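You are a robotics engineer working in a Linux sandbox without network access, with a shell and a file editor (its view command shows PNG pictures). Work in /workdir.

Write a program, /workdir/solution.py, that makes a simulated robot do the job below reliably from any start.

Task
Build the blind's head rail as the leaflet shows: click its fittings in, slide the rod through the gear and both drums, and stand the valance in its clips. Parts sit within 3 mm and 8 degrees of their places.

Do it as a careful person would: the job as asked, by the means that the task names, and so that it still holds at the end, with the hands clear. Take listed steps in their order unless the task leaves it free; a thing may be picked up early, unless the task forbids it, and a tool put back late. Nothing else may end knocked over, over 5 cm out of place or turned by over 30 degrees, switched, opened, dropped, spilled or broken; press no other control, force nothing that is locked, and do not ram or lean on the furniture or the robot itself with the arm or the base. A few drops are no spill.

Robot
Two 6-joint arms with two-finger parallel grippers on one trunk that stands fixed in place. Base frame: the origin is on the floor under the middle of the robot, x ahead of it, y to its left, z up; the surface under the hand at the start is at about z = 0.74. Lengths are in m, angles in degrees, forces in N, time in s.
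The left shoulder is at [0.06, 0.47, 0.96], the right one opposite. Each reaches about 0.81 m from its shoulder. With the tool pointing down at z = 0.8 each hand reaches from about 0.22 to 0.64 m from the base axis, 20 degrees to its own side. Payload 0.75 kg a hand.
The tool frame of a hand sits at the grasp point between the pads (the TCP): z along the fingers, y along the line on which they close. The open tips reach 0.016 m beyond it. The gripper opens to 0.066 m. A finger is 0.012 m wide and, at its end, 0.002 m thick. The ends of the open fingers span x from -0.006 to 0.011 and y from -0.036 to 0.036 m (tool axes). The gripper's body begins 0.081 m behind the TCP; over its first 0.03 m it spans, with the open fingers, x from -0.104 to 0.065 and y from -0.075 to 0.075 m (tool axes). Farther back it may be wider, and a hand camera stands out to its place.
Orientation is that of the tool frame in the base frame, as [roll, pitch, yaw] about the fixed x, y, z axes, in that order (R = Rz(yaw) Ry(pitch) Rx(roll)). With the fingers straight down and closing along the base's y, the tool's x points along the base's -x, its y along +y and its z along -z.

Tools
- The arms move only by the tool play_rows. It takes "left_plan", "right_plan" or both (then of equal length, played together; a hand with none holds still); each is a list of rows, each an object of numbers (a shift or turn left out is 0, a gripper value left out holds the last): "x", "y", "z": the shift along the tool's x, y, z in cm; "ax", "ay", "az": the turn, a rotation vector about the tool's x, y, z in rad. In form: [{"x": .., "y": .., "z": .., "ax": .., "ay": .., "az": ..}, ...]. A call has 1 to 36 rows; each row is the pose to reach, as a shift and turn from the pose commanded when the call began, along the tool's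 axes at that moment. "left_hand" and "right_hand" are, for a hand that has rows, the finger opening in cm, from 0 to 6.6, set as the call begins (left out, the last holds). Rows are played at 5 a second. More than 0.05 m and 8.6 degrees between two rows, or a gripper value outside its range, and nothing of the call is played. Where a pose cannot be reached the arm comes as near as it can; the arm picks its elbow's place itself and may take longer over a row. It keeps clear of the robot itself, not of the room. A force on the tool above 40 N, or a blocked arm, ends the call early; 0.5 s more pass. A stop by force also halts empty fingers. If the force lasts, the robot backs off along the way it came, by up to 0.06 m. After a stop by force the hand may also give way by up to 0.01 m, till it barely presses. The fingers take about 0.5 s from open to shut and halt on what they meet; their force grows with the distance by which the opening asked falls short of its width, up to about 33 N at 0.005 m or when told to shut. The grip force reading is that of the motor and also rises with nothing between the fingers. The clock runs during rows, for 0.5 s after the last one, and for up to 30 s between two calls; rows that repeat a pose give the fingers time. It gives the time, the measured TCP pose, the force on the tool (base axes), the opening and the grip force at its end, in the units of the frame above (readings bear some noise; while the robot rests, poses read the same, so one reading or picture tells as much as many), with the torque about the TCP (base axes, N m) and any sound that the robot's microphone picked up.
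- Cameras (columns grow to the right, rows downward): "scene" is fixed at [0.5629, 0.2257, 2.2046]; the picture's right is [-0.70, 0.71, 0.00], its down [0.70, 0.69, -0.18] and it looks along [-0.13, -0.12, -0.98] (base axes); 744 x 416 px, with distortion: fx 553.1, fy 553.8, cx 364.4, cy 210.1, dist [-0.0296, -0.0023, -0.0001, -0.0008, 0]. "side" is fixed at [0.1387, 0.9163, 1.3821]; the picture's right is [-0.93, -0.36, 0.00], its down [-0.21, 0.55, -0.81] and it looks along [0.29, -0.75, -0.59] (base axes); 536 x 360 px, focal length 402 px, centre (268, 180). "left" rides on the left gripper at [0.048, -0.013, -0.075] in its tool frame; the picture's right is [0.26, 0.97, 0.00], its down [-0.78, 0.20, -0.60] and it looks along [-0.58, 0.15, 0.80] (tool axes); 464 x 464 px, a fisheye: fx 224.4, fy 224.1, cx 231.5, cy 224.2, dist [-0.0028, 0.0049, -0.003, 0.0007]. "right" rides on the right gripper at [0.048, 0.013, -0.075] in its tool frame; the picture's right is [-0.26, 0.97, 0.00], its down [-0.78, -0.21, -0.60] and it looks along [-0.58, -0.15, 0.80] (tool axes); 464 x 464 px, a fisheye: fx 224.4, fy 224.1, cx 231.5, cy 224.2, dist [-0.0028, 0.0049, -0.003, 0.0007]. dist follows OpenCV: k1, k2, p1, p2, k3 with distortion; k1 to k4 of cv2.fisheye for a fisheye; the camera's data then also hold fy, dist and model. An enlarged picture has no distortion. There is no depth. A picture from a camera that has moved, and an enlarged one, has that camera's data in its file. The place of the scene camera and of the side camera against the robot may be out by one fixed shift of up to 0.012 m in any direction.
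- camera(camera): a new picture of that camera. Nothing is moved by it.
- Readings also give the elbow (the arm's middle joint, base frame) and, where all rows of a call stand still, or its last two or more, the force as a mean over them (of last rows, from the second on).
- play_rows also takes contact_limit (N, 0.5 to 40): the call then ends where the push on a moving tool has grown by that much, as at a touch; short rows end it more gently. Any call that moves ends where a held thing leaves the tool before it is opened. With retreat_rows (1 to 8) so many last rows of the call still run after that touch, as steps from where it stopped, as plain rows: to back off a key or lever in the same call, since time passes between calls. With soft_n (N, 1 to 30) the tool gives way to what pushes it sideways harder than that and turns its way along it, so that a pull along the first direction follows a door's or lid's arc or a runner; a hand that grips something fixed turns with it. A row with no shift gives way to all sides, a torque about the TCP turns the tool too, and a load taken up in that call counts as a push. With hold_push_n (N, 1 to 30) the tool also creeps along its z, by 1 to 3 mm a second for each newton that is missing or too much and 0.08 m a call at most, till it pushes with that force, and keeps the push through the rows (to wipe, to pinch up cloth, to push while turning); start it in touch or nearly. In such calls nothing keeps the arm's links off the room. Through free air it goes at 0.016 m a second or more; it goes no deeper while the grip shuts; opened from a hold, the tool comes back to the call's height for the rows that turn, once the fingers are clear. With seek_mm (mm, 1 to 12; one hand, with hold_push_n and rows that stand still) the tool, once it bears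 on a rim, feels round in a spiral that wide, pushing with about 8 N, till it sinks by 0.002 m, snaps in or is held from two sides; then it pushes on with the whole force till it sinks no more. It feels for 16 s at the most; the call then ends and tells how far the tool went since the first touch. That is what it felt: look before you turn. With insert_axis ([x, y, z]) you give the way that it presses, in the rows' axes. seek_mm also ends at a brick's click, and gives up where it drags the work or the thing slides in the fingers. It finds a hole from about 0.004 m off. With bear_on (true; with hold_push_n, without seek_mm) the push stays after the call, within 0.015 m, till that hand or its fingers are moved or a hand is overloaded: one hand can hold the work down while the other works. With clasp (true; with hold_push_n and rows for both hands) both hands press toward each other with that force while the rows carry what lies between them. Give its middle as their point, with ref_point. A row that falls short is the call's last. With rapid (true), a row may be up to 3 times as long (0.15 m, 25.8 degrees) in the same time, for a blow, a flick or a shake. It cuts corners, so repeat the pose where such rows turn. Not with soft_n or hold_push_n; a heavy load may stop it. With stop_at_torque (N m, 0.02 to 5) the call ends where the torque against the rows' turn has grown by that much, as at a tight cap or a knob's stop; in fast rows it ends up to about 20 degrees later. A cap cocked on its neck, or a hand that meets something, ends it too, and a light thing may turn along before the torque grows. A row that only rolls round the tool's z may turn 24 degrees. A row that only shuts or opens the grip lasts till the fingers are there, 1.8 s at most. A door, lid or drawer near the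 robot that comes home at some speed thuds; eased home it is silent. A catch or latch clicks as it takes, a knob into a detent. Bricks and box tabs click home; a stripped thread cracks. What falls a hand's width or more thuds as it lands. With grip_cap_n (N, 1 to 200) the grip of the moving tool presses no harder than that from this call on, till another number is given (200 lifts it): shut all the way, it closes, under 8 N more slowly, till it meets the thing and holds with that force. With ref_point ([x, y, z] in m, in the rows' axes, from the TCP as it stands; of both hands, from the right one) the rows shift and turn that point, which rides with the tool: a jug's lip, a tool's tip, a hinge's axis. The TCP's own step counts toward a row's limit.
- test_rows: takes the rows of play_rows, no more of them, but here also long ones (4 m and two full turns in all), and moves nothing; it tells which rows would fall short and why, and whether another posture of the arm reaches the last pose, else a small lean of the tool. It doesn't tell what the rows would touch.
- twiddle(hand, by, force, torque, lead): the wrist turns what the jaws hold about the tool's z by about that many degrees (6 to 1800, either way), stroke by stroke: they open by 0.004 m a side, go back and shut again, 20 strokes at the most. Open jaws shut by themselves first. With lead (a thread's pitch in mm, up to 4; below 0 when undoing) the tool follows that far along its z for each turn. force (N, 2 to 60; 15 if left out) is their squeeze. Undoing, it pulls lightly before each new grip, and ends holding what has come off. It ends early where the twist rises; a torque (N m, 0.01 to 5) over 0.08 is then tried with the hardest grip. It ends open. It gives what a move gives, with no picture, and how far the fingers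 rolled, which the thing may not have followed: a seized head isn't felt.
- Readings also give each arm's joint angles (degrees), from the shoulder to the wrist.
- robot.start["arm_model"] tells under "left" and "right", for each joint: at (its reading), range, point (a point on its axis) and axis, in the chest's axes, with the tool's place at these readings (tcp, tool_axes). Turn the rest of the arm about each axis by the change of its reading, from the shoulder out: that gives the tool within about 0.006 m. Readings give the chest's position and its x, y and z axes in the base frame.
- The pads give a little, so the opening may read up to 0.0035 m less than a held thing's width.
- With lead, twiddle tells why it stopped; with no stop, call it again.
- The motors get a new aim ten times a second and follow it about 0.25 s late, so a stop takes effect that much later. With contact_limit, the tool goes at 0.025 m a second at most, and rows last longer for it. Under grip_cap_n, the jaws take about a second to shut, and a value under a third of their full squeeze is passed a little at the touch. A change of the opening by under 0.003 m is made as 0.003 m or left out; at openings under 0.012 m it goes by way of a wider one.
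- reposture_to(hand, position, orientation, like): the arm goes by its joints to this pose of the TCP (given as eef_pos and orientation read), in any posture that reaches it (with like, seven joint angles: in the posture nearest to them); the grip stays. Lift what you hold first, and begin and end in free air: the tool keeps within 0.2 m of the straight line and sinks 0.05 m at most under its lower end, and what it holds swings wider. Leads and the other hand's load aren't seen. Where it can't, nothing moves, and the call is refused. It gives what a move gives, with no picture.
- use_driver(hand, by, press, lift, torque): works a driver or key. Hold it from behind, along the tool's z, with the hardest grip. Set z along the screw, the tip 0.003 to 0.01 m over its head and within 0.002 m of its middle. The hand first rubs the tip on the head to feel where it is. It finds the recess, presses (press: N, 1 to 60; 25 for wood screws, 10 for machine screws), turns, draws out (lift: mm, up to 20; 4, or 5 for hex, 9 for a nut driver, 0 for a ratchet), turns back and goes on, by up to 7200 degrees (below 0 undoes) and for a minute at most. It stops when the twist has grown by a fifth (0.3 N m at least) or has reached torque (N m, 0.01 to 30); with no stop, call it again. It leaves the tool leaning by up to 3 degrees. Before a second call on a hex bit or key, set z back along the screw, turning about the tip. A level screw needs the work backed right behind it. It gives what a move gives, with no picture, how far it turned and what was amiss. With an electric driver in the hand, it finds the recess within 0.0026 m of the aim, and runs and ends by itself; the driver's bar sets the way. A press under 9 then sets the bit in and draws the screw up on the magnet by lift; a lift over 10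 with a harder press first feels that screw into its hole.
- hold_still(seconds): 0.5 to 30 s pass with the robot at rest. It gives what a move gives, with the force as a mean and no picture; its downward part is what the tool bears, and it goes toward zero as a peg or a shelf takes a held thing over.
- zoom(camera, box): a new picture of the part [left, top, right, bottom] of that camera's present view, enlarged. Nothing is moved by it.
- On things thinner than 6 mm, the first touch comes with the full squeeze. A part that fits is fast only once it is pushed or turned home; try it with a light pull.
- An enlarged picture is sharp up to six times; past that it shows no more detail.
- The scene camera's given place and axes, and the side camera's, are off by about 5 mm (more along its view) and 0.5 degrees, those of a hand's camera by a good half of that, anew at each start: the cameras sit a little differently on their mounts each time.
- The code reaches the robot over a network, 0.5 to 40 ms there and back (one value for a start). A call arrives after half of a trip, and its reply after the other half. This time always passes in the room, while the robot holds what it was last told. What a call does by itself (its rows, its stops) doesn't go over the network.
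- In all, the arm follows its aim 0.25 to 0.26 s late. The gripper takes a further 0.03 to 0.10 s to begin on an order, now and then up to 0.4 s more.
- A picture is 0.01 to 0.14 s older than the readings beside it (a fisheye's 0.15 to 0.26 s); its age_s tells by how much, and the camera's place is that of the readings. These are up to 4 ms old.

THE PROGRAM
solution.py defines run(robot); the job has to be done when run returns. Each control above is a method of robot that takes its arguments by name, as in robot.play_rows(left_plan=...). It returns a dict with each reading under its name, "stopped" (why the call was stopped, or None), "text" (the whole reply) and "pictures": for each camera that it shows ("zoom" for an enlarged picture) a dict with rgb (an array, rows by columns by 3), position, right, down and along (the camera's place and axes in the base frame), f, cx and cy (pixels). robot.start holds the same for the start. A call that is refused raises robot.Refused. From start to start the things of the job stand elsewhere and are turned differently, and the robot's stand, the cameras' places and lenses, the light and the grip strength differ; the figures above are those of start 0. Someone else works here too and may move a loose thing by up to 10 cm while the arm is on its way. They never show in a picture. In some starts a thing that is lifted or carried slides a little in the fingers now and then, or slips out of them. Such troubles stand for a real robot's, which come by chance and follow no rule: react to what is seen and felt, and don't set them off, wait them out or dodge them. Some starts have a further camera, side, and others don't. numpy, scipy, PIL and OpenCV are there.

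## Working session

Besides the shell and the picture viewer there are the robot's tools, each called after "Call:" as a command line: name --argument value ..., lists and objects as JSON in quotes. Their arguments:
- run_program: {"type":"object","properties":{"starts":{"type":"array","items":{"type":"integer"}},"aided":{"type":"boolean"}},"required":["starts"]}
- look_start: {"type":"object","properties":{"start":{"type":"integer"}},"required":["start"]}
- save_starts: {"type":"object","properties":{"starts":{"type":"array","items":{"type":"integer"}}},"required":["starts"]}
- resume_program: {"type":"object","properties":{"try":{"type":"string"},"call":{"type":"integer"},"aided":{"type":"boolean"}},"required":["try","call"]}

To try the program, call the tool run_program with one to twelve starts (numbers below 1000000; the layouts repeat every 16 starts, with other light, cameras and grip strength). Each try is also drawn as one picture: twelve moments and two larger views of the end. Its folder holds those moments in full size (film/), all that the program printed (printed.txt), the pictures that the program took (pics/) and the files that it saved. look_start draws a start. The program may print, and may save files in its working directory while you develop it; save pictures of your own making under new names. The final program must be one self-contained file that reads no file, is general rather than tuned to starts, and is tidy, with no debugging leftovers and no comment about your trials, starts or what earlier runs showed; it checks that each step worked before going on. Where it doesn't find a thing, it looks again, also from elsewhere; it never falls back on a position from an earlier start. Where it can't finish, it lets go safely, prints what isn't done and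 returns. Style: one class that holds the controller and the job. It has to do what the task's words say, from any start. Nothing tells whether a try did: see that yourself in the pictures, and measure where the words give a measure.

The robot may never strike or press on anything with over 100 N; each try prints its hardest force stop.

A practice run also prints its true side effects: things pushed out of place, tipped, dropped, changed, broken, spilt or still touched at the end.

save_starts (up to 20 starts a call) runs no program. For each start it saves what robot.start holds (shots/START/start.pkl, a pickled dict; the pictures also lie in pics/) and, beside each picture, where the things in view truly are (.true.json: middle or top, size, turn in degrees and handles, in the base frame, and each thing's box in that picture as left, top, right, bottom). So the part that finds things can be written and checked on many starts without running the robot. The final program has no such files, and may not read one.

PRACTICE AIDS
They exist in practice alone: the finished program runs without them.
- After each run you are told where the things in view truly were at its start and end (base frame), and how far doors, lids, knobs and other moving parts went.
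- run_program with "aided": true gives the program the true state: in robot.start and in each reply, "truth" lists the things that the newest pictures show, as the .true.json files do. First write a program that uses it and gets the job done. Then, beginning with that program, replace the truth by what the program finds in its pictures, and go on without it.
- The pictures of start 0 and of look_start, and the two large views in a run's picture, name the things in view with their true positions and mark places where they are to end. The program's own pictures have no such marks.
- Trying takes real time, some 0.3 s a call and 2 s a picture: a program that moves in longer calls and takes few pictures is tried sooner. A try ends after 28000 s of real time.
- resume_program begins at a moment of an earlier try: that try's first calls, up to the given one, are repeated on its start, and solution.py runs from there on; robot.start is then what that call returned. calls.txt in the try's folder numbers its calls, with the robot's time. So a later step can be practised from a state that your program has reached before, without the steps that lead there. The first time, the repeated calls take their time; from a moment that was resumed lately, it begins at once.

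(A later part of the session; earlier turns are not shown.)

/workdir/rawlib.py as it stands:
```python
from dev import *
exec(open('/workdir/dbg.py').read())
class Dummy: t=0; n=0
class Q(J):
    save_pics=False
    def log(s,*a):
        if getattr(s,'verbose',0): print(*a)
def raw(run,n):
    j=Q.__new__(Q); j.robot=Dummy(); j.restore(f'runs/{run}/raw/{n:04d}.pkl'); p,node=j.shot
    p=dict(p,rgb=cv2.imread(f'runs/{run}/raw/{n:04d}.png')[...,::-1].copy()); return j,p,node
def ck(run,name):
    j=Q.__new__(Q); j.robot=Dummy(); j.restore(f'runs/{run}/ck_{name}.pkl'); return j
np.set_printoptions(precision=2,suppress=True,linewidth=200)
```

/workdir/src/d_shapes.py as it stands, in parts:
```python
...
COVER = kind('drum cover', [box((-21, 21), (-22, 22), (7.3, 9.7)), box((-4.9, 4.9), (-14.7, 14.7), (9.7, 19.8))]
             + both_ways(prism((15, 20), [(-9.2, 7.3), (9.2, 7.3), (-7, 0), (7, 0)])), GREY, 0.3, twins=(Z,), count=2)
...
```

```bash
cd /workdir && cat /tmp/o.txt | grep -v DROP | cut -c1-120 | head -150
```

```text
== 48
      1  158.6 c64 TROUBLE the tilt gear has slipped from the fingers
      1  308.7 c139 TROUBLE the cord lock has slipped from the fingers
      1  389.6 c184 TROUBLE the drum cradle has slipped from the fingers
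      1  508.9 c252 TROUBLE the drum cradle has slipped from the fingers
      1  632.4 c303 TROUBLE the ladder drum is not where it was
      1  658.9 c319 TROUBLE the ladder drum has slipped from the fingers
      1  837.4 c419 TROUBLE the drum cover has slipped from the fingers
      1  984.3 c479 TROUBLE no way was found to bring the right drum cover to its place
      1  c499 TROUBLE no way was found to bring the right drum cover to its place
      1  c519 TROUBLE no way was found to bring the right drum cover to its place
      1  c539 TROUBLE no way was found to bring the right drum cover to its place
      1  c559 TROUBLE no way was found to bring the right drum cover to its place
      1  c579 TROUBLE no way was found to bring the right drum cover to its place
      1  c599 FAILED the right drum cover
      1  c599 TROUBLE no way was found to bring the right drum cover to its place
      1  c613 TROUBLE the end plate has slipped from the fingers
      1  c671 TROUBLE the end plate has slipped from the fingers
      1  c764 TROUBLE the valance clip has slipped from the fingers
      1  c859 TROUBLE the valance clip has slipped from the fingers
      1  c896 TROUBLE the fingers missed the valance clip
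      1  c945 TROUBLE the valance clip has slipped from the fingers
      1  c1008 real 2872.7951827049255 cpu 339.776321789
== 49
      1  145.2 c64 TROUBLE the tilt gear has slipped from the fingers
      1  255.0 c123 TROUBLE the cord lock has slipped from the fingers
      1  342.1 c170 TROUBLE the drum cradle has slipped from the fingers
      1  410.0 c213 TROUBLE the drum cradle has slipped from the fingers
      1  491.9 c265 TROUBLE the ladder drum has slipped from the fingers
      1  670.4 c346 TROUBLE the drum cover has slipped from the fingers
      1  694.2 c360 TROUBLE the fingers missed the drum cover
      1  822.3 c420 TROUBLE no way was found to bring the right drum cover to its place
      1  865.1 c440 TROUBLE no way was found to bring the right drum cover to its place
      1  907.1 c460 TROUBLE no way was found to bring the right drum cover to its place
      1  949.7 c480 TROUBLE no way was found to bring the right drum cover to its place
      1  993.0 c500 TROUBLE no way was found to bring the right drum cover to its place
      1  c520 TROUBLE no way was found to bring the right drum cover to its place
      1  c540 FAILED the right drum cover
      1  c540 TROUBLE no way was found to bring the right drum cover to its place
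      1  c551 TROUBLE the end plate has slipped from the fingers
      1  c618 TROUBLE the end plate has slipped from the fingers
      1  c697 TROUBLE it does not click this way up
      1  c790 TROUBLE the valance clip has slipped from the fingers
      1  c872 TROUBLE the valance clip has slipped from the fingers
      1  c1185 TROUBLE the valance clip has slipped from the fingers
      1  c1234 real 3342.491269350052 cpu 423.257922088
== 50
      1  142.9 c54 TROUBLE the tilt gear has slipped from the fingers
      1  219.2 c93 TROUBLE the cord lock has slipped from the fingers
      1  327.5 c150 TROUBLE the drum cradle has slipped from the fingers
      1  392.8 c189 TROUBLE the drum cradle has slipped from the fingers
      1  403.1 c198 TROUBLE the drum cradle is not where it was
      1  469.6 c237 TROUBLE the ladder drum has slipped from the fingers
      1  593.5 c318 TROUBLE the drum cover has slipped from the fingers
      1  687.1 c382 TROUBLE the drum cover has slipped from the fingers
      1  937.9 c508 TROUBLE the end plate has slipped from the fingers
      1  c589 TROUBLE it does not click this way up
      1  c678 TROUBLE no way was found to bring the right end plate to its place
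      1  c698 TROUBLE no way was found to bring the right end plate to its place
      1  c718 TROUBLE no way was found to bring the right end plate to its place
      1  c738 TROUBLE no way was found to bring the right end plate to its place
      1  c758 TROUBLE no way was found to bring the right end plate to its place
      1  c778 TROUBLE no way was found to bring the right end plate to its place
      1  c798 FAILED the right end plate
      1  c798 TROUBLE no way was found to bring the right end plate to its place
      1  c812 TROUBLE the valance clip has slipped from the fingers
      1  c856 TROUBLE the valance clip has slipped from the fingers
      1  c942 TROUBLE the valance clip has slipped from the fingers
      1  c1051 TROUBLE the valance clip does not go in
      1  c1120 real 3075.7381584644318 cpu 337.61940073
== 51
      1  149.1 c67 TROUBLE the tilt gear has slipped from the fingers
      1  225.0 c110 TROUBLE the cord lock has slipped from the fingers
      1  292.2 c150 TROUBLE the drum cradle has slipped from the fingers
      1  361.2 c190 TROUBLE the drum cradle has slipped from the fingers
      1  431.1 c237 TROUBLE the drum cradle is not where it was
      1  689.9 c358 TROUBLE the ladder drum has slipped from the fingers
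      1  805.6 c414 TROUBLE the drum cover has slipped from the fingers
      1  924.2 c469 TROUBLE no way was found to bring the right drum cover to its place
      1  970.3 c490 TROUBLE no way was found to bring the right drum cover to its place
      1  c511 TROUBLE no way was found to bring the right drum cover to its place
      1  c532 TROUBLE no way was found to bring the right drum cover to its place
      1  c553 TROUBLE no way was found to bring the right drum cover to its place
      1  c574 TROUBLE no way was found to bring the right drum cover to its place
      1  c595 FAILED the right drum cover
      1  c595 TROUBLE no way was found to bring the right drum cover to its place
      1  c607 TROUBLE the end plate has slipped from the fingers
      1  c700 TROUBLE the end plate has slipped from the fingers
      1  c780 TROUBLE it does not click this way up
      1  c926 TROUBLE the valance clip has slipped from the fingers
      1  c991 TROUBLE the valance clip has slipped from the fingers
      1  c1078 TROUBLE the valance clip has slipped from the fingers
      1  c1126 TROUBLE the fingers missed the valance clip
      1  c1182 TROUBLE no way was found to bring the right valance clip to its place
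      1  c1203 TROUBLE no way was found to bring the right valance clip to its place
      1  c1230 TROUBLE the fingers missed the valance clip
      1  c1268 TROUBLE no way was found to bring the right valance clip to its place
      1  c1289 FAILED the right valance clip
      1  c1289 TROUBLE no way was found to bring the right valance clip to its place
      1  c1293 real 3684.0068397521973 cpu 602.959834791
== 53
      1  144.7 c55 TROUBLE the tilt gear has slipped from the fingers
      1  304.5 c137 TROUBLE the cord lock has slipped from the fingers
      1  412.9 c191 TROUBLE the drum cradle has slipped from the fingers
      1  470.8 c230 TROUBLE the drum cradle has slipped from the fingers
      1  547.2 c279 TROUBLE the ladder drum has slipped from the fingers
      1  631.3 c331 TROUBLE the drum cover has slipped from the fingers
      1  752.3 c410 TROUBLE no way was found to bring the right drum cover to its place
      1  824.5 c453 TROUBLE no way was found to bring the right drum cover to its place
      1  896.3 c496 TROUBLE no way was found to bring the right drum cover to its place
      1  969.1 c539 TROUBLE no way was found to bring the right drum cover to its place
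      1  c582 TROUBLE no way was found to bring the right drum cover to its place
      1  c625 TROUBLE no way was found to bring the right drum cover to its place
      1  c668 FAILED the right drum cover
      1  c668 TROUBLE no way was found to bring the right drum cover to its place
      1  c682 TROUBLE the end plate has slipped from the fingers
      1  c733 TROUBLE it does not click this way up
      1  c868 TROUBLE the end plate does not go in
      1  c933 TROUBLE it does not click this way up
      1  c1020 TROUBLE the end plate has slipped from the fingers
      1  c1066 TROUBLE it does not click this way up
      1  c1159 TROUBLE the valance clip has slipped from the fingers
      1  c1195 TROUBLE the left arm was stopped: out of reach
      1  c1216 TROUBLE the left arm was stopped: out of reach
      1  c1294 TROUBLE the valance clip has slipped from the fingers
      1  c1309 TROUBLE the left arm was stopped: out of reach
      1  c1330 TROUBLE the left arm was stopped: out of reach
      1  c1393 TROUBLE the valance clip has slipped from the fingers
      1  c1442 real 4015.9172143936157 cpu 526.120566681
== 54
      1  180.6 c74 TROUBLE the tilt gear has slipped from the fingers
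      1  322.2 c154 TROUBLE the cord lock has slipped from the fingers
      1  395.4 c196 TROUBLE the drum cradle has slipped from the fingers
      1  515.2 c268 TROUBLE the drum cradle has slipped from the fingers
      1  668.6 c349 TROUBLE the ladder drum has slipped from the fingers
      1  846.2 c444 TROUBLE the drum cover has slipped from the fingers
      1  c616 TROUBLE no way was found to bring the right drum cover to its place
      1  c753 TROUBLE no way was found to bring the right drum cover to its place
      1  c890 TROUBLE no way was found to bring the right drum cover to its place
      1  c1027 TROUBLE no way was found to bring the right drum cover to its place
      1  c1164 TROUBLE no way was found to bring the right drum cover to its place
      1  c1301 TROUBLE no way was found to bring the right drum cover to its place
      1  c1438 FAILED the right drum cover
      1  c1438 TROUBLE no way was found to bring the right drum cover to its place
      1  c1450 TROUBLE the end plate has slipped from the fingers
      1  c1512 TROUBLE it does not click this way up
      1  c1610 TROUBLE the end plate has slipped from the fingers
      1  c1690 TROUBLE it does not click this way up
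      1  c1777 TROUBLE the valance clip has slipped from the fingers
      1  c1871 TROUBLE the valance clip has slipped from the fingers
```

```bash
cd /workdir && cat src/p_plan.py src/q_moves.py; cat h2.py
```

```text
    # ------------------------------------------------------------ planning

    def obstacles(self, but=()):
        return [(thing.kind.body, self.place(thing)) for thing in self.things
                if thing not in but and not thing.lost] + [(PLATFORM, np.eye(4))]

    def posture_cost(self, arm, tools):
        """What it costs to bring the tool to these poses from above."""
        lean = np.arccos(np.clip(-tools[..., 2, 2], -1, 1)) / (45 * DEG)
        return (np.maximum(*(strain(arm.chain, self.joints_for(arm, shift(z=up) @ tools)) for up in (0, 70)))
                + 0.6 * lean ** 2 + 12 * np.maximum(lean - 1.25, 0)
                + np.where(np.abs(tools[..., 2, 1]) < 0.36, 8 * tools[..., 2, 1] ** 2, np.inf))

    def ill_luck(self, tools):
        """What it costs to bring the tool to poses like those in which something has gone wrong."""
        return sum(2.0 * (np.abs((tools - tool) @ TIP * (1, 1, 1, 30)).max((-1, -2)) < 0.2) for tool in self.mishaps)

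    @staticmethod
    def opening_for(tool, width, obstacles, own, least):
        """The best opening with which to come down around a thing or to leave it, and what its tightness costs."""
        shut, best = hand_room(tool, width, obstacles), (np.inf, width)
        for slack in (16 * MM, 10 * MM, 6 * MM, 3.5 * MM):
            opening = min(max(width + slack, 0.0125), OPEN)
            if shut > 0.3 * MM and slack >= least:
                room = min(shut, hand_room(tool, opening, obstacles))
                around = min(hand_room(shift(z=up) @ tool, opening, [own]) for up in (0, 8, 16))
                if min(room, around) > 0.3 * MM:
                    tight = (max(1 - room / (4 * MM), 0) ** 2 * 1.5 + max(1 - around / least, 0) ** 2)
                    best = min(best, (tight - slack, opening))
        return best

    def table_grid(self, step):
        """Points just above the table, as far as it is known from what stood on it."""
        edges = ConvexHull(self.table_marks[self.table_marks[:, 2] < TABLE + 0.01, :2]).equations
        grid = box(np.arange(*WORK_AREA[:2], step), np.arange(*WORK_AREA[2:], step), (TABLE + 0.003,))
        return grid[(grid[:, :2] @ edges[:, :2].T + edges[:, 2]).max(1) < -0.03]

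    def free_spots(self, thing, most=24):
        """Places on the table where there is room to put this small thing down."""
        others, grid, spots = self.obstacles([thing]), self.table_grid(0.01), []
        room = np.minimum(clearance(grid, others, 0.08), clearance(grid + 0.015 * Z, others, 0.08))
        room -= thing.kind.body.radius + 0.004
        far = np.linalg.norm(grid - self.place(self.rail)[:3, 3], axis=1)
        while len(spots) < most and room.max() > 0:
            spots.append(grid[np.argmax(room - 0.01 * far - (room <= 0))])
            room[np.linalg.norm(grid - spots[-1], axis=1) < 0.05] = -1
        return np.array(spots).reshape(-1, 3) * (1, 1, 0) + TABLE * Z

    def stations(self, thing):
        """Poses in which the thing can wait for a new grip: a list for each of its rests, then one for the fin."""
        spots, board = self.free_spots(thing), self.thing_of(BOARD)
        lying = [[pose(spot) @ turn(Z, yaw) @ rest for spot in spots for yaw in range(0, 360, 20)]
                 for rest in thing.kind.rests[:thing.kind.steady]]
        hanging = [self.place(board) @ frame for frame in ON_FIN if thing.kind is CLIP and not board.lost]
        others, corners = self.obstacles([thing, board]), thing.kind.body.corners
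        return [*lying, [frame for frame in hanging if clearance(apply(frame, corners), others).min() > 0.008]]

    def ways_to_hold(self, thing, rough):
        """Tools, widths, costs and twists: of the thing's proper grips, then of twisted ones or of the one it is in."""
        ways = [thing.kind.grips]
        if thing.parent in self.arms:
            twist = np.cross(Y, thing.frame[:3, np.argmax(np.abs(thing.frame[1, :3]))])
            ways.append(Record(tools=[inverse(thing.frame)], widths=[thing.parent.gripped], costs=[0], twists=[twist]))
        elif rough:
            more = twisted(thing.kind.grips)
            near = np.isfinite([self.posture_cost(arm, self.place(thing) @ more.tools) for arm in self.arms]).any(0)
            ways.append(Record(**{key: values[near] for key, values in vars(more).items()}))
        return [np.concatenate([getattr(way, key) for way in ways]) for key in ('tools', 'widths', 'costs', 'twists')]

    def plan(self, thing, goals, detours=False, rough=False):
        """The first leg of the cheapest way to bring the thing into one of these poses, or None.

        With detours, a way may put the thing down a few times, to turn it over or to pass it to the other hand.
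        A hold is an arm with a grip at a station, which is a pose of the thing; station 0 is where the thing is now.
        """
        kind, holder = thing.kind, thing.parent if thing.parent in self.arms else None
        tools, widths, costs, twists = self.ways_to_hold(thing, rough)
        square = np.linalg.norm(twists, axis=1) < (20 if kind.long else 7.5) * DEG
        groups = [[self.place(thing)], goals, *(self.stations(thing) if detours else [[]])]
        stations, holds, first = np.array([frame for frames in groups for frame in frames]), [], 0
        for frames in filter(len, groups):
            room = np.array([[hand_room(frames[0] @ tool, width, [], care) for care in (1, 2.5)]
                             for tool, width in zip(tools, widths)])
            room[-1] += bool(holder) * DROP
            usable = np.flatnonzero((room[:, 0] > MM) & (square | (frames is not goals and frames is not groups[-1])))
            extra = costs / 2 + np.maximum(-room[:, 1], 0) / (4 * MM) + 0.5 * (frames is groups[-1])
            poses = np.array(frames)[:, None] @ tools[usable]
            for side, arm in enumerate(self.arms):
                cost = self.posture_cost(arm, poses) + self.ill_luck(poses) + extra[usable]
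                at, grip = np.nonzero(np.isfinite(cost))
                holds.append(np.array([first + at, 2 * usable[grip] + side, cost[at, grip]]))
            first += len(frames)
        holds = np.hstack(holds)
        if holder:
            holds = np.column_stack([(0, 2 * len(tools) - 2 + self.arms.index(holder), 0), holds[:, holds[0] > 0]])
        at, grip, cost = holds[0].astype(int), holds[1].astype(int), holds[2]
        final, hangs = (at > 0) & (at <= len(goals)), at >= len(stations) - len(groups[-1])
        obstacles, openings = self.obstacles([thing]), {0: None} if holder else {}

        def examine(k):
            frame, way = stations[at[k]], grip[k] // 2
            if holder and way == len(tools) - 1 and frame[2, 3] < TABLE + 0.06:
                frame = pose(np.clip(1.5 * MM - hand_room(frame @ tools[way], widths[way], []), 0, DROP) * Z) @ frame
            tight, openings[k] = self.opening_for(frame @ tools[way], widths[way], obstacles, (kind.body, frame),
                                                  (3 if final[k] else 5) * MM)
            cost[k] += tight

        def cheapest(values, keys):
            return np.flatnonzero(keys)[np.argmin(values[keys])]

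        for k in np.flatnonzero(at <= len(goals))[bool(holder):] if detours else ():
            examine(k)
        for _ in range(2000):
            taken, legs = np.where(at == 0, cost, np.inf), []
            for _ in range(4 if detours else 1):
                by_grip, by_station = np.full(2 * len(tools), np.inf), np.full(len(stations), np.inf)
                np.minimum.at(by_grip, grip, taken)
                put = by_grip[grip] + cost
                legs.append((taken, put))
                np.minimum.at(by_station, at, np.where(at > len(goals), put, np.inf))
                taken = by_station[at] + cost + 1.5
            totals = [put[final].min(initial=np.inf) for _, put in legs]
            if not np.isfinite(min(totals)):
                return None
            way, ends = [], final
            for taken, put in legs[np.argmin(totals)::-1]:
                way.insert(0, cheapest(put, ends))
                way.insert(0, cheapest(taken, grip == grip[way[0]]))
                ends = at == at[way[0]]
            fresh = [k for k in way if k not in openings]
            if not fresh:
                (pick, put), used = way[:2], grip[way[0]] // 2
                sweep = np.vstack([hand_points(stations[at[k]] @ tools[grip[k] // 2], openings[k] or 0) for k in way])
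                return Record(arm=self.arms[grip[pick] % 2], grip=tools[used], width=widths[used], twist=twists[used],
                              opening=openings[pick], frame=stations[at[put]], release=openings[put], final=final[put],
                              hangs=hangs[put], cost=min(totals), sweep=sweep)
            for k in set(fresh):
                examine(k)
        return None

    def next_leg(self, thing, goals):
        direct = self.plan(thing, goals)
        if direct and direct.cost < 2.5:
            return direct
        leg = self.plan(thing, goals, detours=True)
        return leg if leg or thing.parent in self.arms else self.plan(thing, goals, detours=True, rough=True)

    def in_the_way(self, thing, goals):
        """The loose things that keep this one from its goals, and the points that the hand would sweep without them."""
        loose = [other for other in self.things if other.kind in (*FITTINGS, VALANCE) and other.step is None
                 and other is not thing and not other.lost]
        for other in loose:
            other.lost = True
        leg = self.next_leg(thing, goals)
        for other in loose:
            other.lost = False
        if leg is None:
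            return [], None
        rooms = [clearance(leg.sweep, [(other.kind.body, self.place(other))], 0.03).min() for other in loose]
        return [loose[k] for k in np.argsort(rooms) if rooms[k] < 0.025], leg.sweep

    def places_aside(self, thing, sweep):
        """Poses on the table in which this loose thing is out of the hand's sweep."""
        if thing.kind is VALANCE:
            return self.standing_places(thing)
        rest = max(thing.kind.rests[:thing.kind.steady], key=lambda rest: rest[2, :3] @ self.place(thing)[2, :3])
        return [pose(spot) @ turn(Z, yaw) @ rest for spot in self.free_spots(thing, 60) for yaw in range(0, 360, 20)
                if np.linalg.norm((sweep - spot)[:, :2], axis=1).min() > 0.05]

    def rail_move(self):
        """A short way along the table that brings the rail's seats better within reach, or None if none is needed."""
        rail, others = self.place(self.rail), self.obstacles([self.rail])
        seats = apply(rail, [step.seat[:3, 3] for step in STEPS if step.kind in (GEAR, LOCK, CRADLE)])
        outline = apply(rail, box(np.linspace(-0.222, 0.222, 75), (-0.028, -0.014, 0, 0.014, 0.028), (0.004,)))

        def stretch(move):
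            reaches = [np.linalg.norm((seats + move - arm.chain.shoulder)[:, :2], axis=1) for arm in self.arms]
            return np.linalg.norm(np.maximum(np.minimum(*reaches) - 0.6, 0)) + 0.1 * np.linalg.norm(move)

        def rooms(move):
            return np.array([clearance(outline + move, [other], 0.022).min() for other in others])

        here, moves = np.zeros(3), box(np.arange(-0.04, 0.001, 0.004), np.arange(-0.04, 0.041, 0.004), (0,))
        for move in sorted(moves[np.linalg.norm(moves, axis=1) <= 0.04], key=stretch):
            if stretch(move) < stretch(here) - 0.012 and (rooms(move) > rooms(here) - MM).all():
                return move
        return None

    def standing_places(self, valance):
        """Poses in which the valance stands free on the table, as far from other things as can be."""
        others, grid = self.obstacles([valance]), self.table_grid(0.02)
        line = box(np.linspace(-0.225, 0.225, 31), (0,), (0.003, 0.03, 0.05))
        frames = [pose((x, y, TABLE)) @ turn(Z, yaw) for x, y, _ in grid for yaw in range(0, 180, 15)]
        frames = [frame for frame in frames if np.isfinite(self.posture_cost(self.arms[0], frame @ shift(z=45) @ DOWN))]
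        rooms = [clearance(apply(frame, line), others, 0.07).min() for frame in frames]
        return [frames[k] for k in np.argsort(rooms)[::-1][:40] if rooms[k] > max(max(rooms) - 0.015, 0.015)]

    # ------------------------------------------------------------ moving about

    def other(self, arm):
        return self.arms[arm.side > 0]

    def moving_points(self, arm, tool):
        """Points on the hand and on what it holds, with the tool in this pose."""
        points = hand_points(tool, arm.width)
        if arm.held:
            body = arm.held.kind.body
            points = np.vstack([points, apply(tool @ arm.held.frame, np.vstack([body.corners, body.points[::12]]))])
        return points

    def raised(self, arm, tool):
        """This pose of the tool, lifted to the cruising height."""
        return pose(max(CRUISE - self.moving_points(arm, tool)[:, 2].min(), 0) * Z) @ tool

    def travel(self, arm, goal, opening=None):
        """Swings the arm to these joint readings, with the shoulder lifted wherever the way would be too low."""
        if arm.bearing or self.moving_points(arm, self.place(arm))[:, 2].min() < CRUISE - 0.012:
            self.rise(arm)
        way, obstacles = goal - arm.joints, self.obstacles([arm.held])
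        count = math.ceil(np.abs(way / (np.array([3.2, 3.2, 4, 6, 6, 6.5]) * DEG)).max()) + 2
        shares = np.cumsum(np.minimum(np.minimum(np.arange(count), np.arange(count)[::-1]) + 1, 3))
        path, lifts = arm.joints + way * (shares / shares[-1])[:, None], np.zeros(count)

        def spare(q):
            points = self.moving_points(arm, self.tool_at(arm, q))
            return min(points[:, 2].min() - CRUISE + 0.005, clearance(points, obstacles, 0.03).min() - 0.02)

        least = min(spare(arm.joints), spare(goal), 0) - MM
        for k, q in enumerate(path[:-1]):
            while lifts[k] < 30 * DEG and spare(q - lifts[k] * np.eye(6)[1]) < least:
                lifts[k] += DEG
        apart = np.abs(np.arange(count) - np.arange(count)[:, None])
        lifts = np.minimum((lifts - 1.5 * DEG * apart).max(1), path[:, 1] - SHOULDER_BACK)
        path[:-1, 1] -= np.maximum(lifts, 0)[:-1]
        arm.parked = False
        self.follow(arm, path, opening, rest=2)

    def park(self, arm):
        if not arm.parked:
            self.travel(arm, np.array([75 * arm.side, -30, 115, 0, 95, 0]) * DEG, None if arm.held else OPEN)
            arm.parked = True

    def go_to(self, arm, tool, opening=None, alone=True):
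        """Brings the tool over this pose at the cruising height or more; if alone, with the other arm parked."""
        self.target = tool
        if alone:
            self.park(self.other(arm))
        self.travel(arm, self.joints_for(arm, self.raised(arm, tool)), opening)

    # ------------------------------------------------------------ picking up and putting down

    def rise(self, arm):
        self.glide(arm, self.raised(arm, self.place(arm)), 9 * MM)

    @staticmethod
    def holds(arm):
        return arm.width > max(0.4 * arm.gripped, MM)

    def take_hold(self, arm, thing, tool, width, twist=0 * Z):
        """Comes down around the thing to this pose and shuts the fingers. The thing then rides on the tool."""
        top = apply(self.place(thing), thing.kind.body.corners)[:, 2].max()
        self.glide(arm, pose((top - hand_points(tool, arm.opening)[:, 2].min() + 0.004) * Z) @ tool)
        self.sink(arm, tool, 7 * MM)
        if np.linalg.norm(gap(tool @ TIP, self.place(arm) @ TIP)[:3]) > 1.5 * MM:
            self.glide(arm, tool)
        opening, askew = arm.opening, np.linalg.norm(twist)
        self.set_fingers(arm, 0)
        if not (width - 0.012 * askew) * math.cos(askew) - 4.5 * MM < arm.width < width + 2 * MM + 0.012 * askew:
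            self.set_fingers(arm, opening)
            thing.lost = True
            raise RuntimeError(f'the fingers missed the {thing.kind.name}')
        arm.held, arm.gripped = thing, arm.width
        arm.way_back = Record(arm=arm, frame=self.place(thing), release=opening, tool=tool, tried=False)
        settled = gap(inverse(self.place(arm) @ TIP) @ tool @ TIP, np.eye(4)) * (1, 0, 1, 0, 1, 0)
        settled[3:] += 0.7 * twist
        frame = nudge(TIP, settled) @ inverse(tool @ TIP) @ self.place(thing)
        self.restate(thing, arm, frame, (0, 0, 0, *(0.4 * twist / DEG)))
        self.loosen(thing, (0.8, 0.3, 0.8, 1, 0.5, 0.4) if thing.kind.long else (1.2, 0.3, 1.2, 1, 4, 1), TIP[:3, 3])

    def grasp(self, thing, leg):
        self.go_to(leg.arm, self.place(thing) @ leg.grip, leg.opening)
        if not self.look(leg.arm, [thing], None if thing.kind.long else self.middle_of(thing))[0]:
            thing.lost = True
            raise RuntimeError(f'the {thing.kind.name} is not where it was')
        self.take_hold(leg.arm, thing, self.place(thing) @ leg.grip, leg.width, leg.twist)

    def check_hold(self, arm):
        if not self.holds(arm):
            raise RuntimeError(f'the {arm.held.kind.name} has slipped from the fingers')

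    def pick(self, thing, leg):
        self.grasp(thing, leg)
        self.rise(leg.arm)
        self.check_hold(leg.arm)
        self.look(leg.arm, [thing], None if thing.kind.long else apply(self.place(leg.arm), TIP[:3, 3]), 0)

    def let_go(self, arm, opening):
        self.set_fingers(arm, opening)
        arm.held = None

    def put_down(self, thing, leg):
        arm = leg.arm
        self.go_to(arm, leg.frame @ inverse(thing.frame))
        self.check_hold(arm)
        self.look(arm, [thing], apply(self.place(arm), TIP[:3, 3]))
        tool = leg.frame @ inverse(thing.frame)
        self.glide(arm, shift(z=25 if thing.kind.long else 8) @ tool)
        self.sink(arm, pose(max(-hand_room(tool, arm.width, []), -1.5 * MM) * Z) @ tool, 4 * MM)
        self.let_go(arm, leg.release)
        self.sighted(thing, arm.camera, leg.frame, (1.5, 1.5, 0.1, 0.1, 0.1, 0.1 / thing.kind.body.radius))
        self.rise(arm)

    def put_back(self, arm):
        """Puts the held thing back as it lay. If the arm can't do that, the hand lets go where it took hold."""
        thing, leg = arm.held, arm.way_back
        if not leg.tried and np.isfinite(self.posture_cost(arm, leg.frame @ inverse(thing.frame))):
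            leg.tried = True
            return self.put_down(thing, leg)
        lowest = apply(leg.tool @ thing.frame, thing.kind.body.corners)[:, 2].min()
        leg.frame = pose(max(TABLE - lowest, 0) * Z) @ leg.tool @ thing.frame
        self.put_down(thing, leg)
        thing.lost = True

    def recover(self):
        """After a trouble: lifts the hands, notes what has left them, and puts back what they still hold."""
        for arm in self.arms:
            if arm.held and not self.holds(arm):
                self.attach(arm.held, None, np.zeros(6))
                arm.held.lost, arm.held = True, None
            self.rise(arm)
        for arm in self.arms:
            if arm.held:
                self.put_back(arm)
from rawlib import *
import time
kinds=sys.argv[1].split(',')
for kn in kinds:
    kind=globals()[kn]; k=[i for i,s in enumerate(STEPS) if s.kind is kind][-1]; st=STEPS[k]
    j=ck('036_start98',f's{k-1}' if k else 'prep')
    t=[t for t in j.things if t.kind is kind and t.step is None][0]
    for r,rest in enumerate(kind.rests):
        if len(sys.argv)>2 and r<int(sys.argv[2]): continue
        out=[]
        for spot,yaw in (((0.35,0.04),90),((0.35,0.04),0),((0.4,0.55),200),((0.52,0.55),300),((0.45,-0.1),140)):
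            j.restate(t,None,pose((*spot,TABLE))@turn(Z,yaw)@rest,np.ones(6))
            p=j.next_leg(t,j.seats(st))
            out.append('NONE' if p is None else f"{p.arm.name[0]}{'F' if p.final else 'H' if p.hangs else 'P'}w{p.width/MM:.0f}t{np.linalg.norm(p.twist)/DEG:.0f}:{p.cost:.1f}")
        print(kn,r,rest[2,:3].round(2),*out,flush=True)
```

```bash
cd /workdir && tail -n +150 /tmp/o.txt | grep -v DROP | tail -22 | cut -c1-120; sed -n '/c1159 TROUBLE/,/c1294 TROUBLE/p' runs/038_start53/log.txt | cut -c1-170 | head -70
```

```text
      1  c753 TROUBLE no way was found to bring the right drum cover to its place
      1  c890 TROUBLE no way was found to bring the right drum cover to its place
      1  c1027 TROUBLE no way was found to bring the right drum cover to its place
      1  c1164 TROUBLE no way was found to bring the right drum cover to its place
      1  c1301 TROUBLE no way was found to bring the right drum cover to its place
      1  c1438 FAILED the right drum cover
      1  c1438 TROUBLE no way was found to bring the right drum cover to its place
      1  c1450 TROUBLE the end plate has slipped from the fingers
      1  c1512 TROUBLE it does not click this way up
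      1  c1610 TROUBLE the end plate has slipped from the fingers
      1  c1690 TROUBLE it does not click this way up
      1  c1777 TROUBLE the valance clip has slipped from the fingers
      1  c1871 TROUBLE the valance clip has slipped from the fingers
      1  c2070 TROUBLE no way was found to bring the right valance clip to its place
      1  c2207 TROUBLE no way was found to bring the right valance clip to its place
      1  c2344 TROUBLE no way was found to bring the right valance clip to its place
      1  c2481 TROUBLE no way was found to bring the right valance clip to its place
      1  c2618 TROUBLE no way was found to bring the right valance clip to its place
      1  c2755 TROUBLE no way was found to bring the right valance clip to its place
      1  c2892 FAILED the right valance clip
      1  c2892 TROUBLE no way was found to bring the right valance clip to its place
      1  c2894 real 8047.822368383408 cpu 675.409816433
2263.3 c1159 TROUBLE the valance clip has slipped from the fingers
2265.9 c1161 INSPECT clip [283.6 411.3 740. ]
2270.0 c1163   look200 boar69[ 1.  -0.8  0.5] rail59[ 0.4 -0.8  0.9] vala51
2270.0 c1165   -> False
2270.0 c1165 SURVEY
2278.2 c1177   NOTE clip [283.6 411.4 880.1] -> [221.2 342.7 747.9] up [-1. -0.  0.] m5.3
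2278.2 c1177   lost []
2278.2 c1177 INSPECT clip [221.2 342.7 747.9]
2291.2 c1180   look201 rail55[-0.8 -0.9  1.4] boar60[-0.6 -1.   1.2] vala49
2291.2 c1182   -> False
2291.2 c1182 INSPECT clip [300. 400. 740.]
2294.8 c1184   look202 boar70[ 0.8  1.  -0.7] rail58[ 0.7  0.9 -0.3] vala59
2294.8 c1186   NOTE clip [221.1 342.7 747.9] -> [220.9 342.8 747.9] up [-1. -0.  0.] m4.6
2294.8 c1187   look203 clip70[-0.2  0.   0.2] boar70[-0.3  0.1  0.2] rail61 cove49
2294.8 c1187   -> True
2294.8 c1187 PICK clip left w9 o15 tw0 final0 cost3.9 [220.8 342.8 747.9] z [ -0.  -0. -10.]
2305.3 c1189   look204 clip68[1.1 0.5 0.3] boar65[0.5 0.4 0.2]
2312.1 c1194 OUT OF REACH
2312.8 c1195 TROUBLE the left arm was stopped: out of reach
2316.8 c1197 SURVEY
2326.2 c1210   lost []
2326.2 c1210 PICK clip left w9 o15 tw0 final0 cost3.9 [221.3 342.8 747.9] z [  0.  -0. -10.]
2344.7 c1213   look205 clip67[ 0.2  0.1 -0.2] boar60[ 0.4  0.2 -0.2]
2348.1 c1215 OUT OF REACH
2348.8 c1216 TROUBLE the left arm was stopped: out of reach
2352.8 c1218 SURVEY
2362.0 c1231   lost []
2362.0 c1231 PICK clip left w9 o25 tw0 final0 cost4.1 [256.9 -25.5 747.9] z [-5.2 -3.2 -7.9]
2381.4 c1234   look206 clip67[ 0.9  0.2 -0.4]
2385.3 c1236   sink 1 [-0.3  0.5 18.2] -> [ 0.8 -0.2  1.9  0.1 -0.7 -0. ] 0.68
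2387.9 c1238   fingers 0.0 -> 8.6
2390.8 c1240   look207 clip67[0.5 0.1 0.1]
2390.8 c1240   in hand [ 0.8 -0.1  0.3  0.5  0.4 -0.8]
2390.8 c1240 INSERT clip on boar release25 z [ 0.2 -7.9 -6.2]
2402.8 c1243   look208 boar61[-2.1  0.  -0.9] clip65[-0.  -0.3 -0.1] rail56 rod58 rest52
2405.3 c1245   look209 clip62[-0.1 -0.1 -0.1] boar59[ 1.  -1.6  0.2] rail73 lock65 crad65
2410.8 c1249   sink 4 [-0.7  2.1  7.9] -> [-1.6 -0.1 -1.2  0.2 -0.4 -0.4] 0.4
2410.8 c1249   offset [ 0.   0.5 26.8] [ 0.4  0.2 -0.4]
2412.3 c1251   look210 clip62[-0.1 -0.1 -0.2] boar65[ 0.7 -0.5  0.2] rail68 lock60
2418.2 c1255   sink 4 [ 0.9  0.4 14.8] -> [ 0.8 -1.2  2.1 -0.5 -0.4 -0. ] 0.54
2418.2 c1255   offset [1.3 0.8 1.1] [ 0.4 -0.6 -0. ]
2419.6 c1256   fingers 24.6 -> 24.7
2422.1 c1258   look211 boar54[0.2 0.3 0.1] clip61[ 1.1 -0.8  0.9] rail73 lock55 crad68
2422.1 c1258   seated True [106.1   3.8   6.9] [  0.2  -3.  179.2]
2422.1 c1258 PICK clip left w9 o25 tw0 final1 cost0.1 [326.5 167.3 767.7] z [  0.3   0.1 -10. ]
2430.9 c1261   look212 clip57[0.8 0.  0.5] boar67[0.5 0.3 1.2] rail66 cove59
2434.3 c1263   sink 1 [ 0.5 -0.4 16.3] -> [-0.4  0.4  0.6 -0.   0.2  0.1] 0.58
2435.7 c1264   fingers 0.0 -> 8.6
2438.3 c1266   look213 clip71[-0.2 -0.1  0.1]
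2438.3 c1266   in hand [ 0.   0.   0.6  0.4 -0.1  0.1]
2438.3 c1266 INSERT clip on rail release25 z [ -0.1  -0.  -10. ]
2448.2 c1269   look214 rail76[-0.   0.3 -0.2] clip58[ 0.1 -0.  -0. ] boar76 gear29 cove60
2450.4 c1271   look215 clip62[-0.   0.  -0.1] rail74[0.3 0.1 0.1] cove67 gear35 boar70
2452.7 c1272   sink 1 [-0.1 -0.1 10.3] -> [-0.2  0.4 -0.2  0.2 -0.1  0.1] 0.52
2452.7 c1272   offset [-0.4 -2.2 31.8] [0.1 0.3 0.1]
2454.2 c1274   look216 clip50[-0.   0.   0.1] rail75[ 0.1 -0.  -0.1] cove65 gear29 boar73
2460.4 c1278   sink 4 [-0.  -0.  19.2] -> [-0.3 -0.6  2.3  0.1 -0.3  0.1] 0.53
2460.4 c1278   offset [ 0.6 -0.1  1.3] [0.3 0.2 0.1]
2462.3 c1279   SOUND heard: snap
2462.3 c1279   bear 22 [-0.2 -0.1 -1.2 -0.   0.1  0.1]
2463.2 c1280   offset [ 0.9 -0.3  0.2] [0.2 0.2 0.2]
2464.6 c1281   fingers 24.6 -> 24.7
2466.7 c1283   look217 rail77[0.1 0.4 0. ] clip62[-0.2 -0.6  0.5] cove67 gear33 boar70
2466.7 c1283   seated True [-137.9  -28.9    2.1] [-0.2  0.2  0.7]
2466.7 c1283 CHECKPOINT s11 rail [446.9 265.4 740.1]
2466.7 c1283 PICK clip right w9 o25 tw0 final0 cost3.2 [453.  -82.3 747.9] z [ -0.  -0. -10.]
2486.1 c1287   look218 clip71[-0.1  0.5  1. ] vala90[0.  0.4 1.2] rod74 rest41
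2489.8 c1289   sink 1 [-1.  -0.8 13.2] -> [ 0.2  0.4 -0.4 -0.1 -0.3  0.1] 0.77
2491.2 c1290   fingers 0.0 -> 8.9
2494.1 c1292   look219 clip74[-0.4  1.   0.9]
```

```bash
cd /workdir && for s in 48 49 50 51 53 54; do echo "== $s"; grep -E "NOTE cove|DROP cove" runs/038_start$s/log.txt | head -4 | cut -c1-150; done; python3 - <<'E'
from rawlib import *
for r in COVER.rests: print(r[2].round(3))
E
sed -n '/c1078 TROUBLE/,/c1230 TROUBLE/p' runs/038_start51/log.txt | grep -v " look" | cut -c1-150 | head -50
```

```text
== 48
 836.0 c418 DROP cove
 860.9 c428   NOTE cove [ 378.3 -109.3  821.7] -> [348.9 -66.  751. ] up [ 0.5 -0.  -0.8] m4.1
 984.3 c478   NOTE cove [348.4 -66.3 751. ] -> [349.4 -66.3 751. ] up [ 0.5  0.  -0.8] m4.6
1027.3 c498   NOTE cove [349.3 -66.1 751. ] -> [349.6 -66.  751. ] up [ 0.5  0.  -0.8] m4.8
== 49
 668.9 c345 DROP cove
 675.5 c352   NOTE cove [ 434.8 -209.6  825.8] -> [ 394.7 -202.3  749.9] up [ 0. -0. -1.] m2.6
 707.4 c374   NOTE cove [ 391.8 -199.   749.9] -> [ 405.6 -205.5  751. ] up [ 0.5  0.  -0.8] m4.7
 707.4 c374   NOTE cove [ 358.7 -180.5  749.9] -> [ 347.4 -197.8  749.9] up [0. 0. 1.] m6.9
== 50
 591.8 c317 DROP cove
 609.5 c336   NOTE cove [323.6  31.6 828.1] -> [324.4  31.8 749.9] up [0. 0. 1.] m6.3
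 632.2 c349   NOTE cove [324.4  31.8 749.9] -> [323.9  32.2 749.9] up [ 0. -0.  1.] m5.0
 685.8 c381 DROP cove
== 51
 804.1 c413 DROP cove
 811.8 c420   NOTE cove [ 409.5 -230.5  827.6] -> [ 342.9 -217.5  749.9] up [-0. -0. -1.] m6.2
 924.2 c468   NOTE cove [ 342.8 -217.7  749.9] -> [ 342.8 -217.4  749.9] up [-0.  0. -1.] m5.9
 970.3 c489   NOTE cove [ 342.9 -217.2  749.9] -> [ 342.7 -216.6  749.9] up [-0.  0. -1.] m5.9
== 53
 629.8 c330 DROP cove
 647.9 c350   NOTE cove [212.  224.9 831.1] -> [248.1 192.9 749.9] up [-0.  0. -1.] m5.4
 666.5 c359   NOTE cove [248.1 192.9 749.9] -> [248.  193.1 750.5] up [ 0. -0. -1.] m5.2
 733.9 c400   NOTE cove [247.6 193.2 749.8] -> [248.  192.9 749.9] up [-0.  0. -1.] m5.4
== 54
 844.9 c443 DROP cove
 868.4 c453   NOTE cove [457.  -34.5 818.9] -> [454.4  14.3 749.9] up [-0.  0. -1.] m4.8
 977.6 c508   NOTE cove [454.2  14.2 749.9] -> [454.1  13.5 749.9] up [-0. -0. -1.] m5.2
1187.1 c616   NOTE cove [454.1  13.5 749.9] -> [454.1  13.5 749.9] up [-0. -0. -1.] m5.2
[0. 0. 1. 0.]
[-0.   -0.   -1.    0.02]
[ 0.53  0.   -0.85  0.02]
2174.7 c1078 TROUBLE the valance clip has slipped from the fingers
2177.3 c1080 INSPECT clip [344.3 127.6 740. ]
2183.3 c1084   -> False
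2183.3 c1084 SURVEY
2193.5 c1097   NOTE clip [344.5 127.7 824.4] -> [363.3  84.2 748.7] up [ 0.   0.9 -0.5] m4.6
2193.5 c1097   lost []
2193.5 c1097 INSPECT clip [363.3  84.2 748.7]
2208.1 c1102   -> False
2208.1 c1102 INSPECT clip [300.  50. 740.]
2210.5 c1106   -> False
2210.5 c1106 INSPECT clip [300. 225. 740.]
2214.5 c1110   -> False
2214.5 c1110 INSPECT clip [460.  50. 740.]
2219.1 c1114   NOTE clip [363.3  84.1 748.7] -> [363.4  84.  748.7] up [-0.   0.9 -0.5] m6.0
2219.1 c1115   -> True
2219.1 c1115 INSPECT clip [363.3  84.  740. ]
2228.6 c1119   NOTE clip [363.2  84.1 748.7] -> [346.   83.7 752.8] up [-0.   1.  -0.1] m2.2
2228.6 c1120   -> True
2228.6 c1120 PICK clip left w42 o52 tw0 final0 cost8.1 [346.7  83.8 752.1] z [ 1.3 -7.  -7. ]
2243.4 c1124   sink 1 [-1.1 -0.3 21.4] -> [-0.3 -0.4 -0.   0.2 -0.2 -0.4] 0.56
2244.9 c1125   fingers 0.0 -> 0.0
2246.7 c1126   fingers 52.0 -> 51.6
2246.7 c1126 TROUBLE the fingers missed the valance clip
2250.8 c1128 INSPECT clip [347.2  83.9 740. ]
2258.4 c1132   -> False
2258.4 c1132 SURVEY
2268.8 c1145   NOTE rail [427.8  59.6 761.6] -> [443.8  58.7 761.3] up [ 0. -0.  1.] m9.3
2268.8 c1145   NOTE clip [347.2  83.9 755.9] -> [392.   84.  748.7] up [ 0.   0.9 -0.5] m4.3
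2268.8 c1145   lost []
2268.8 c1145 INSPECT clip [392.   84.  748.7]
2282.5 c1150   NOTE clip [392.   83.9 748.7] -> [374.8  84.4 747.9] up [ 0.  -1.   0.3] m1.5
2282.5 c1151   -> True
2282.5 c1151 INSPECT clip [375.7  84.5 740. ]
2291.2 c1155   -> False
2291.2 c1155 SURVEY
2301.5 c1168   NOTE clip [375.8  84.4 747.9] -> [392.   84.  748.7] up [ 0.   0.9 -0.5] m4.3
2301.5 c1168   lost []
2301.5 c1168 INSPECT clip [392.   84.  748.7]
2315.2 c1173   -> False
2315.2 c1173 INSPECT clip [300.  50. 740.]
2318.3 c1177   -> False
2318.3 c1177 INSPECT clip [460.  50. 740.]
2321.2 c1181   NOTE clip [392.   84.  748.7] -> [392.4  83.9 748.7] up [-0.   0.9 -0.5] m5.8
2321.2 c1182   -> True
2321.2 c1182 MAKE ROOM clip
2321.2 c1182 TROUBLE no way was found to bring the right valance clip to its place
2339.3 c1184 SURVEY
2349.0 c1197   lost []
2349.0 c1197 INSPECT clip [392.2  84.1 740. ]
2367.6 c1202   NOTE clip [392.1  84.2 748.7] -> [377.   84.5 748.7] up [ 0.   0.9 -0.5] m1.8
```

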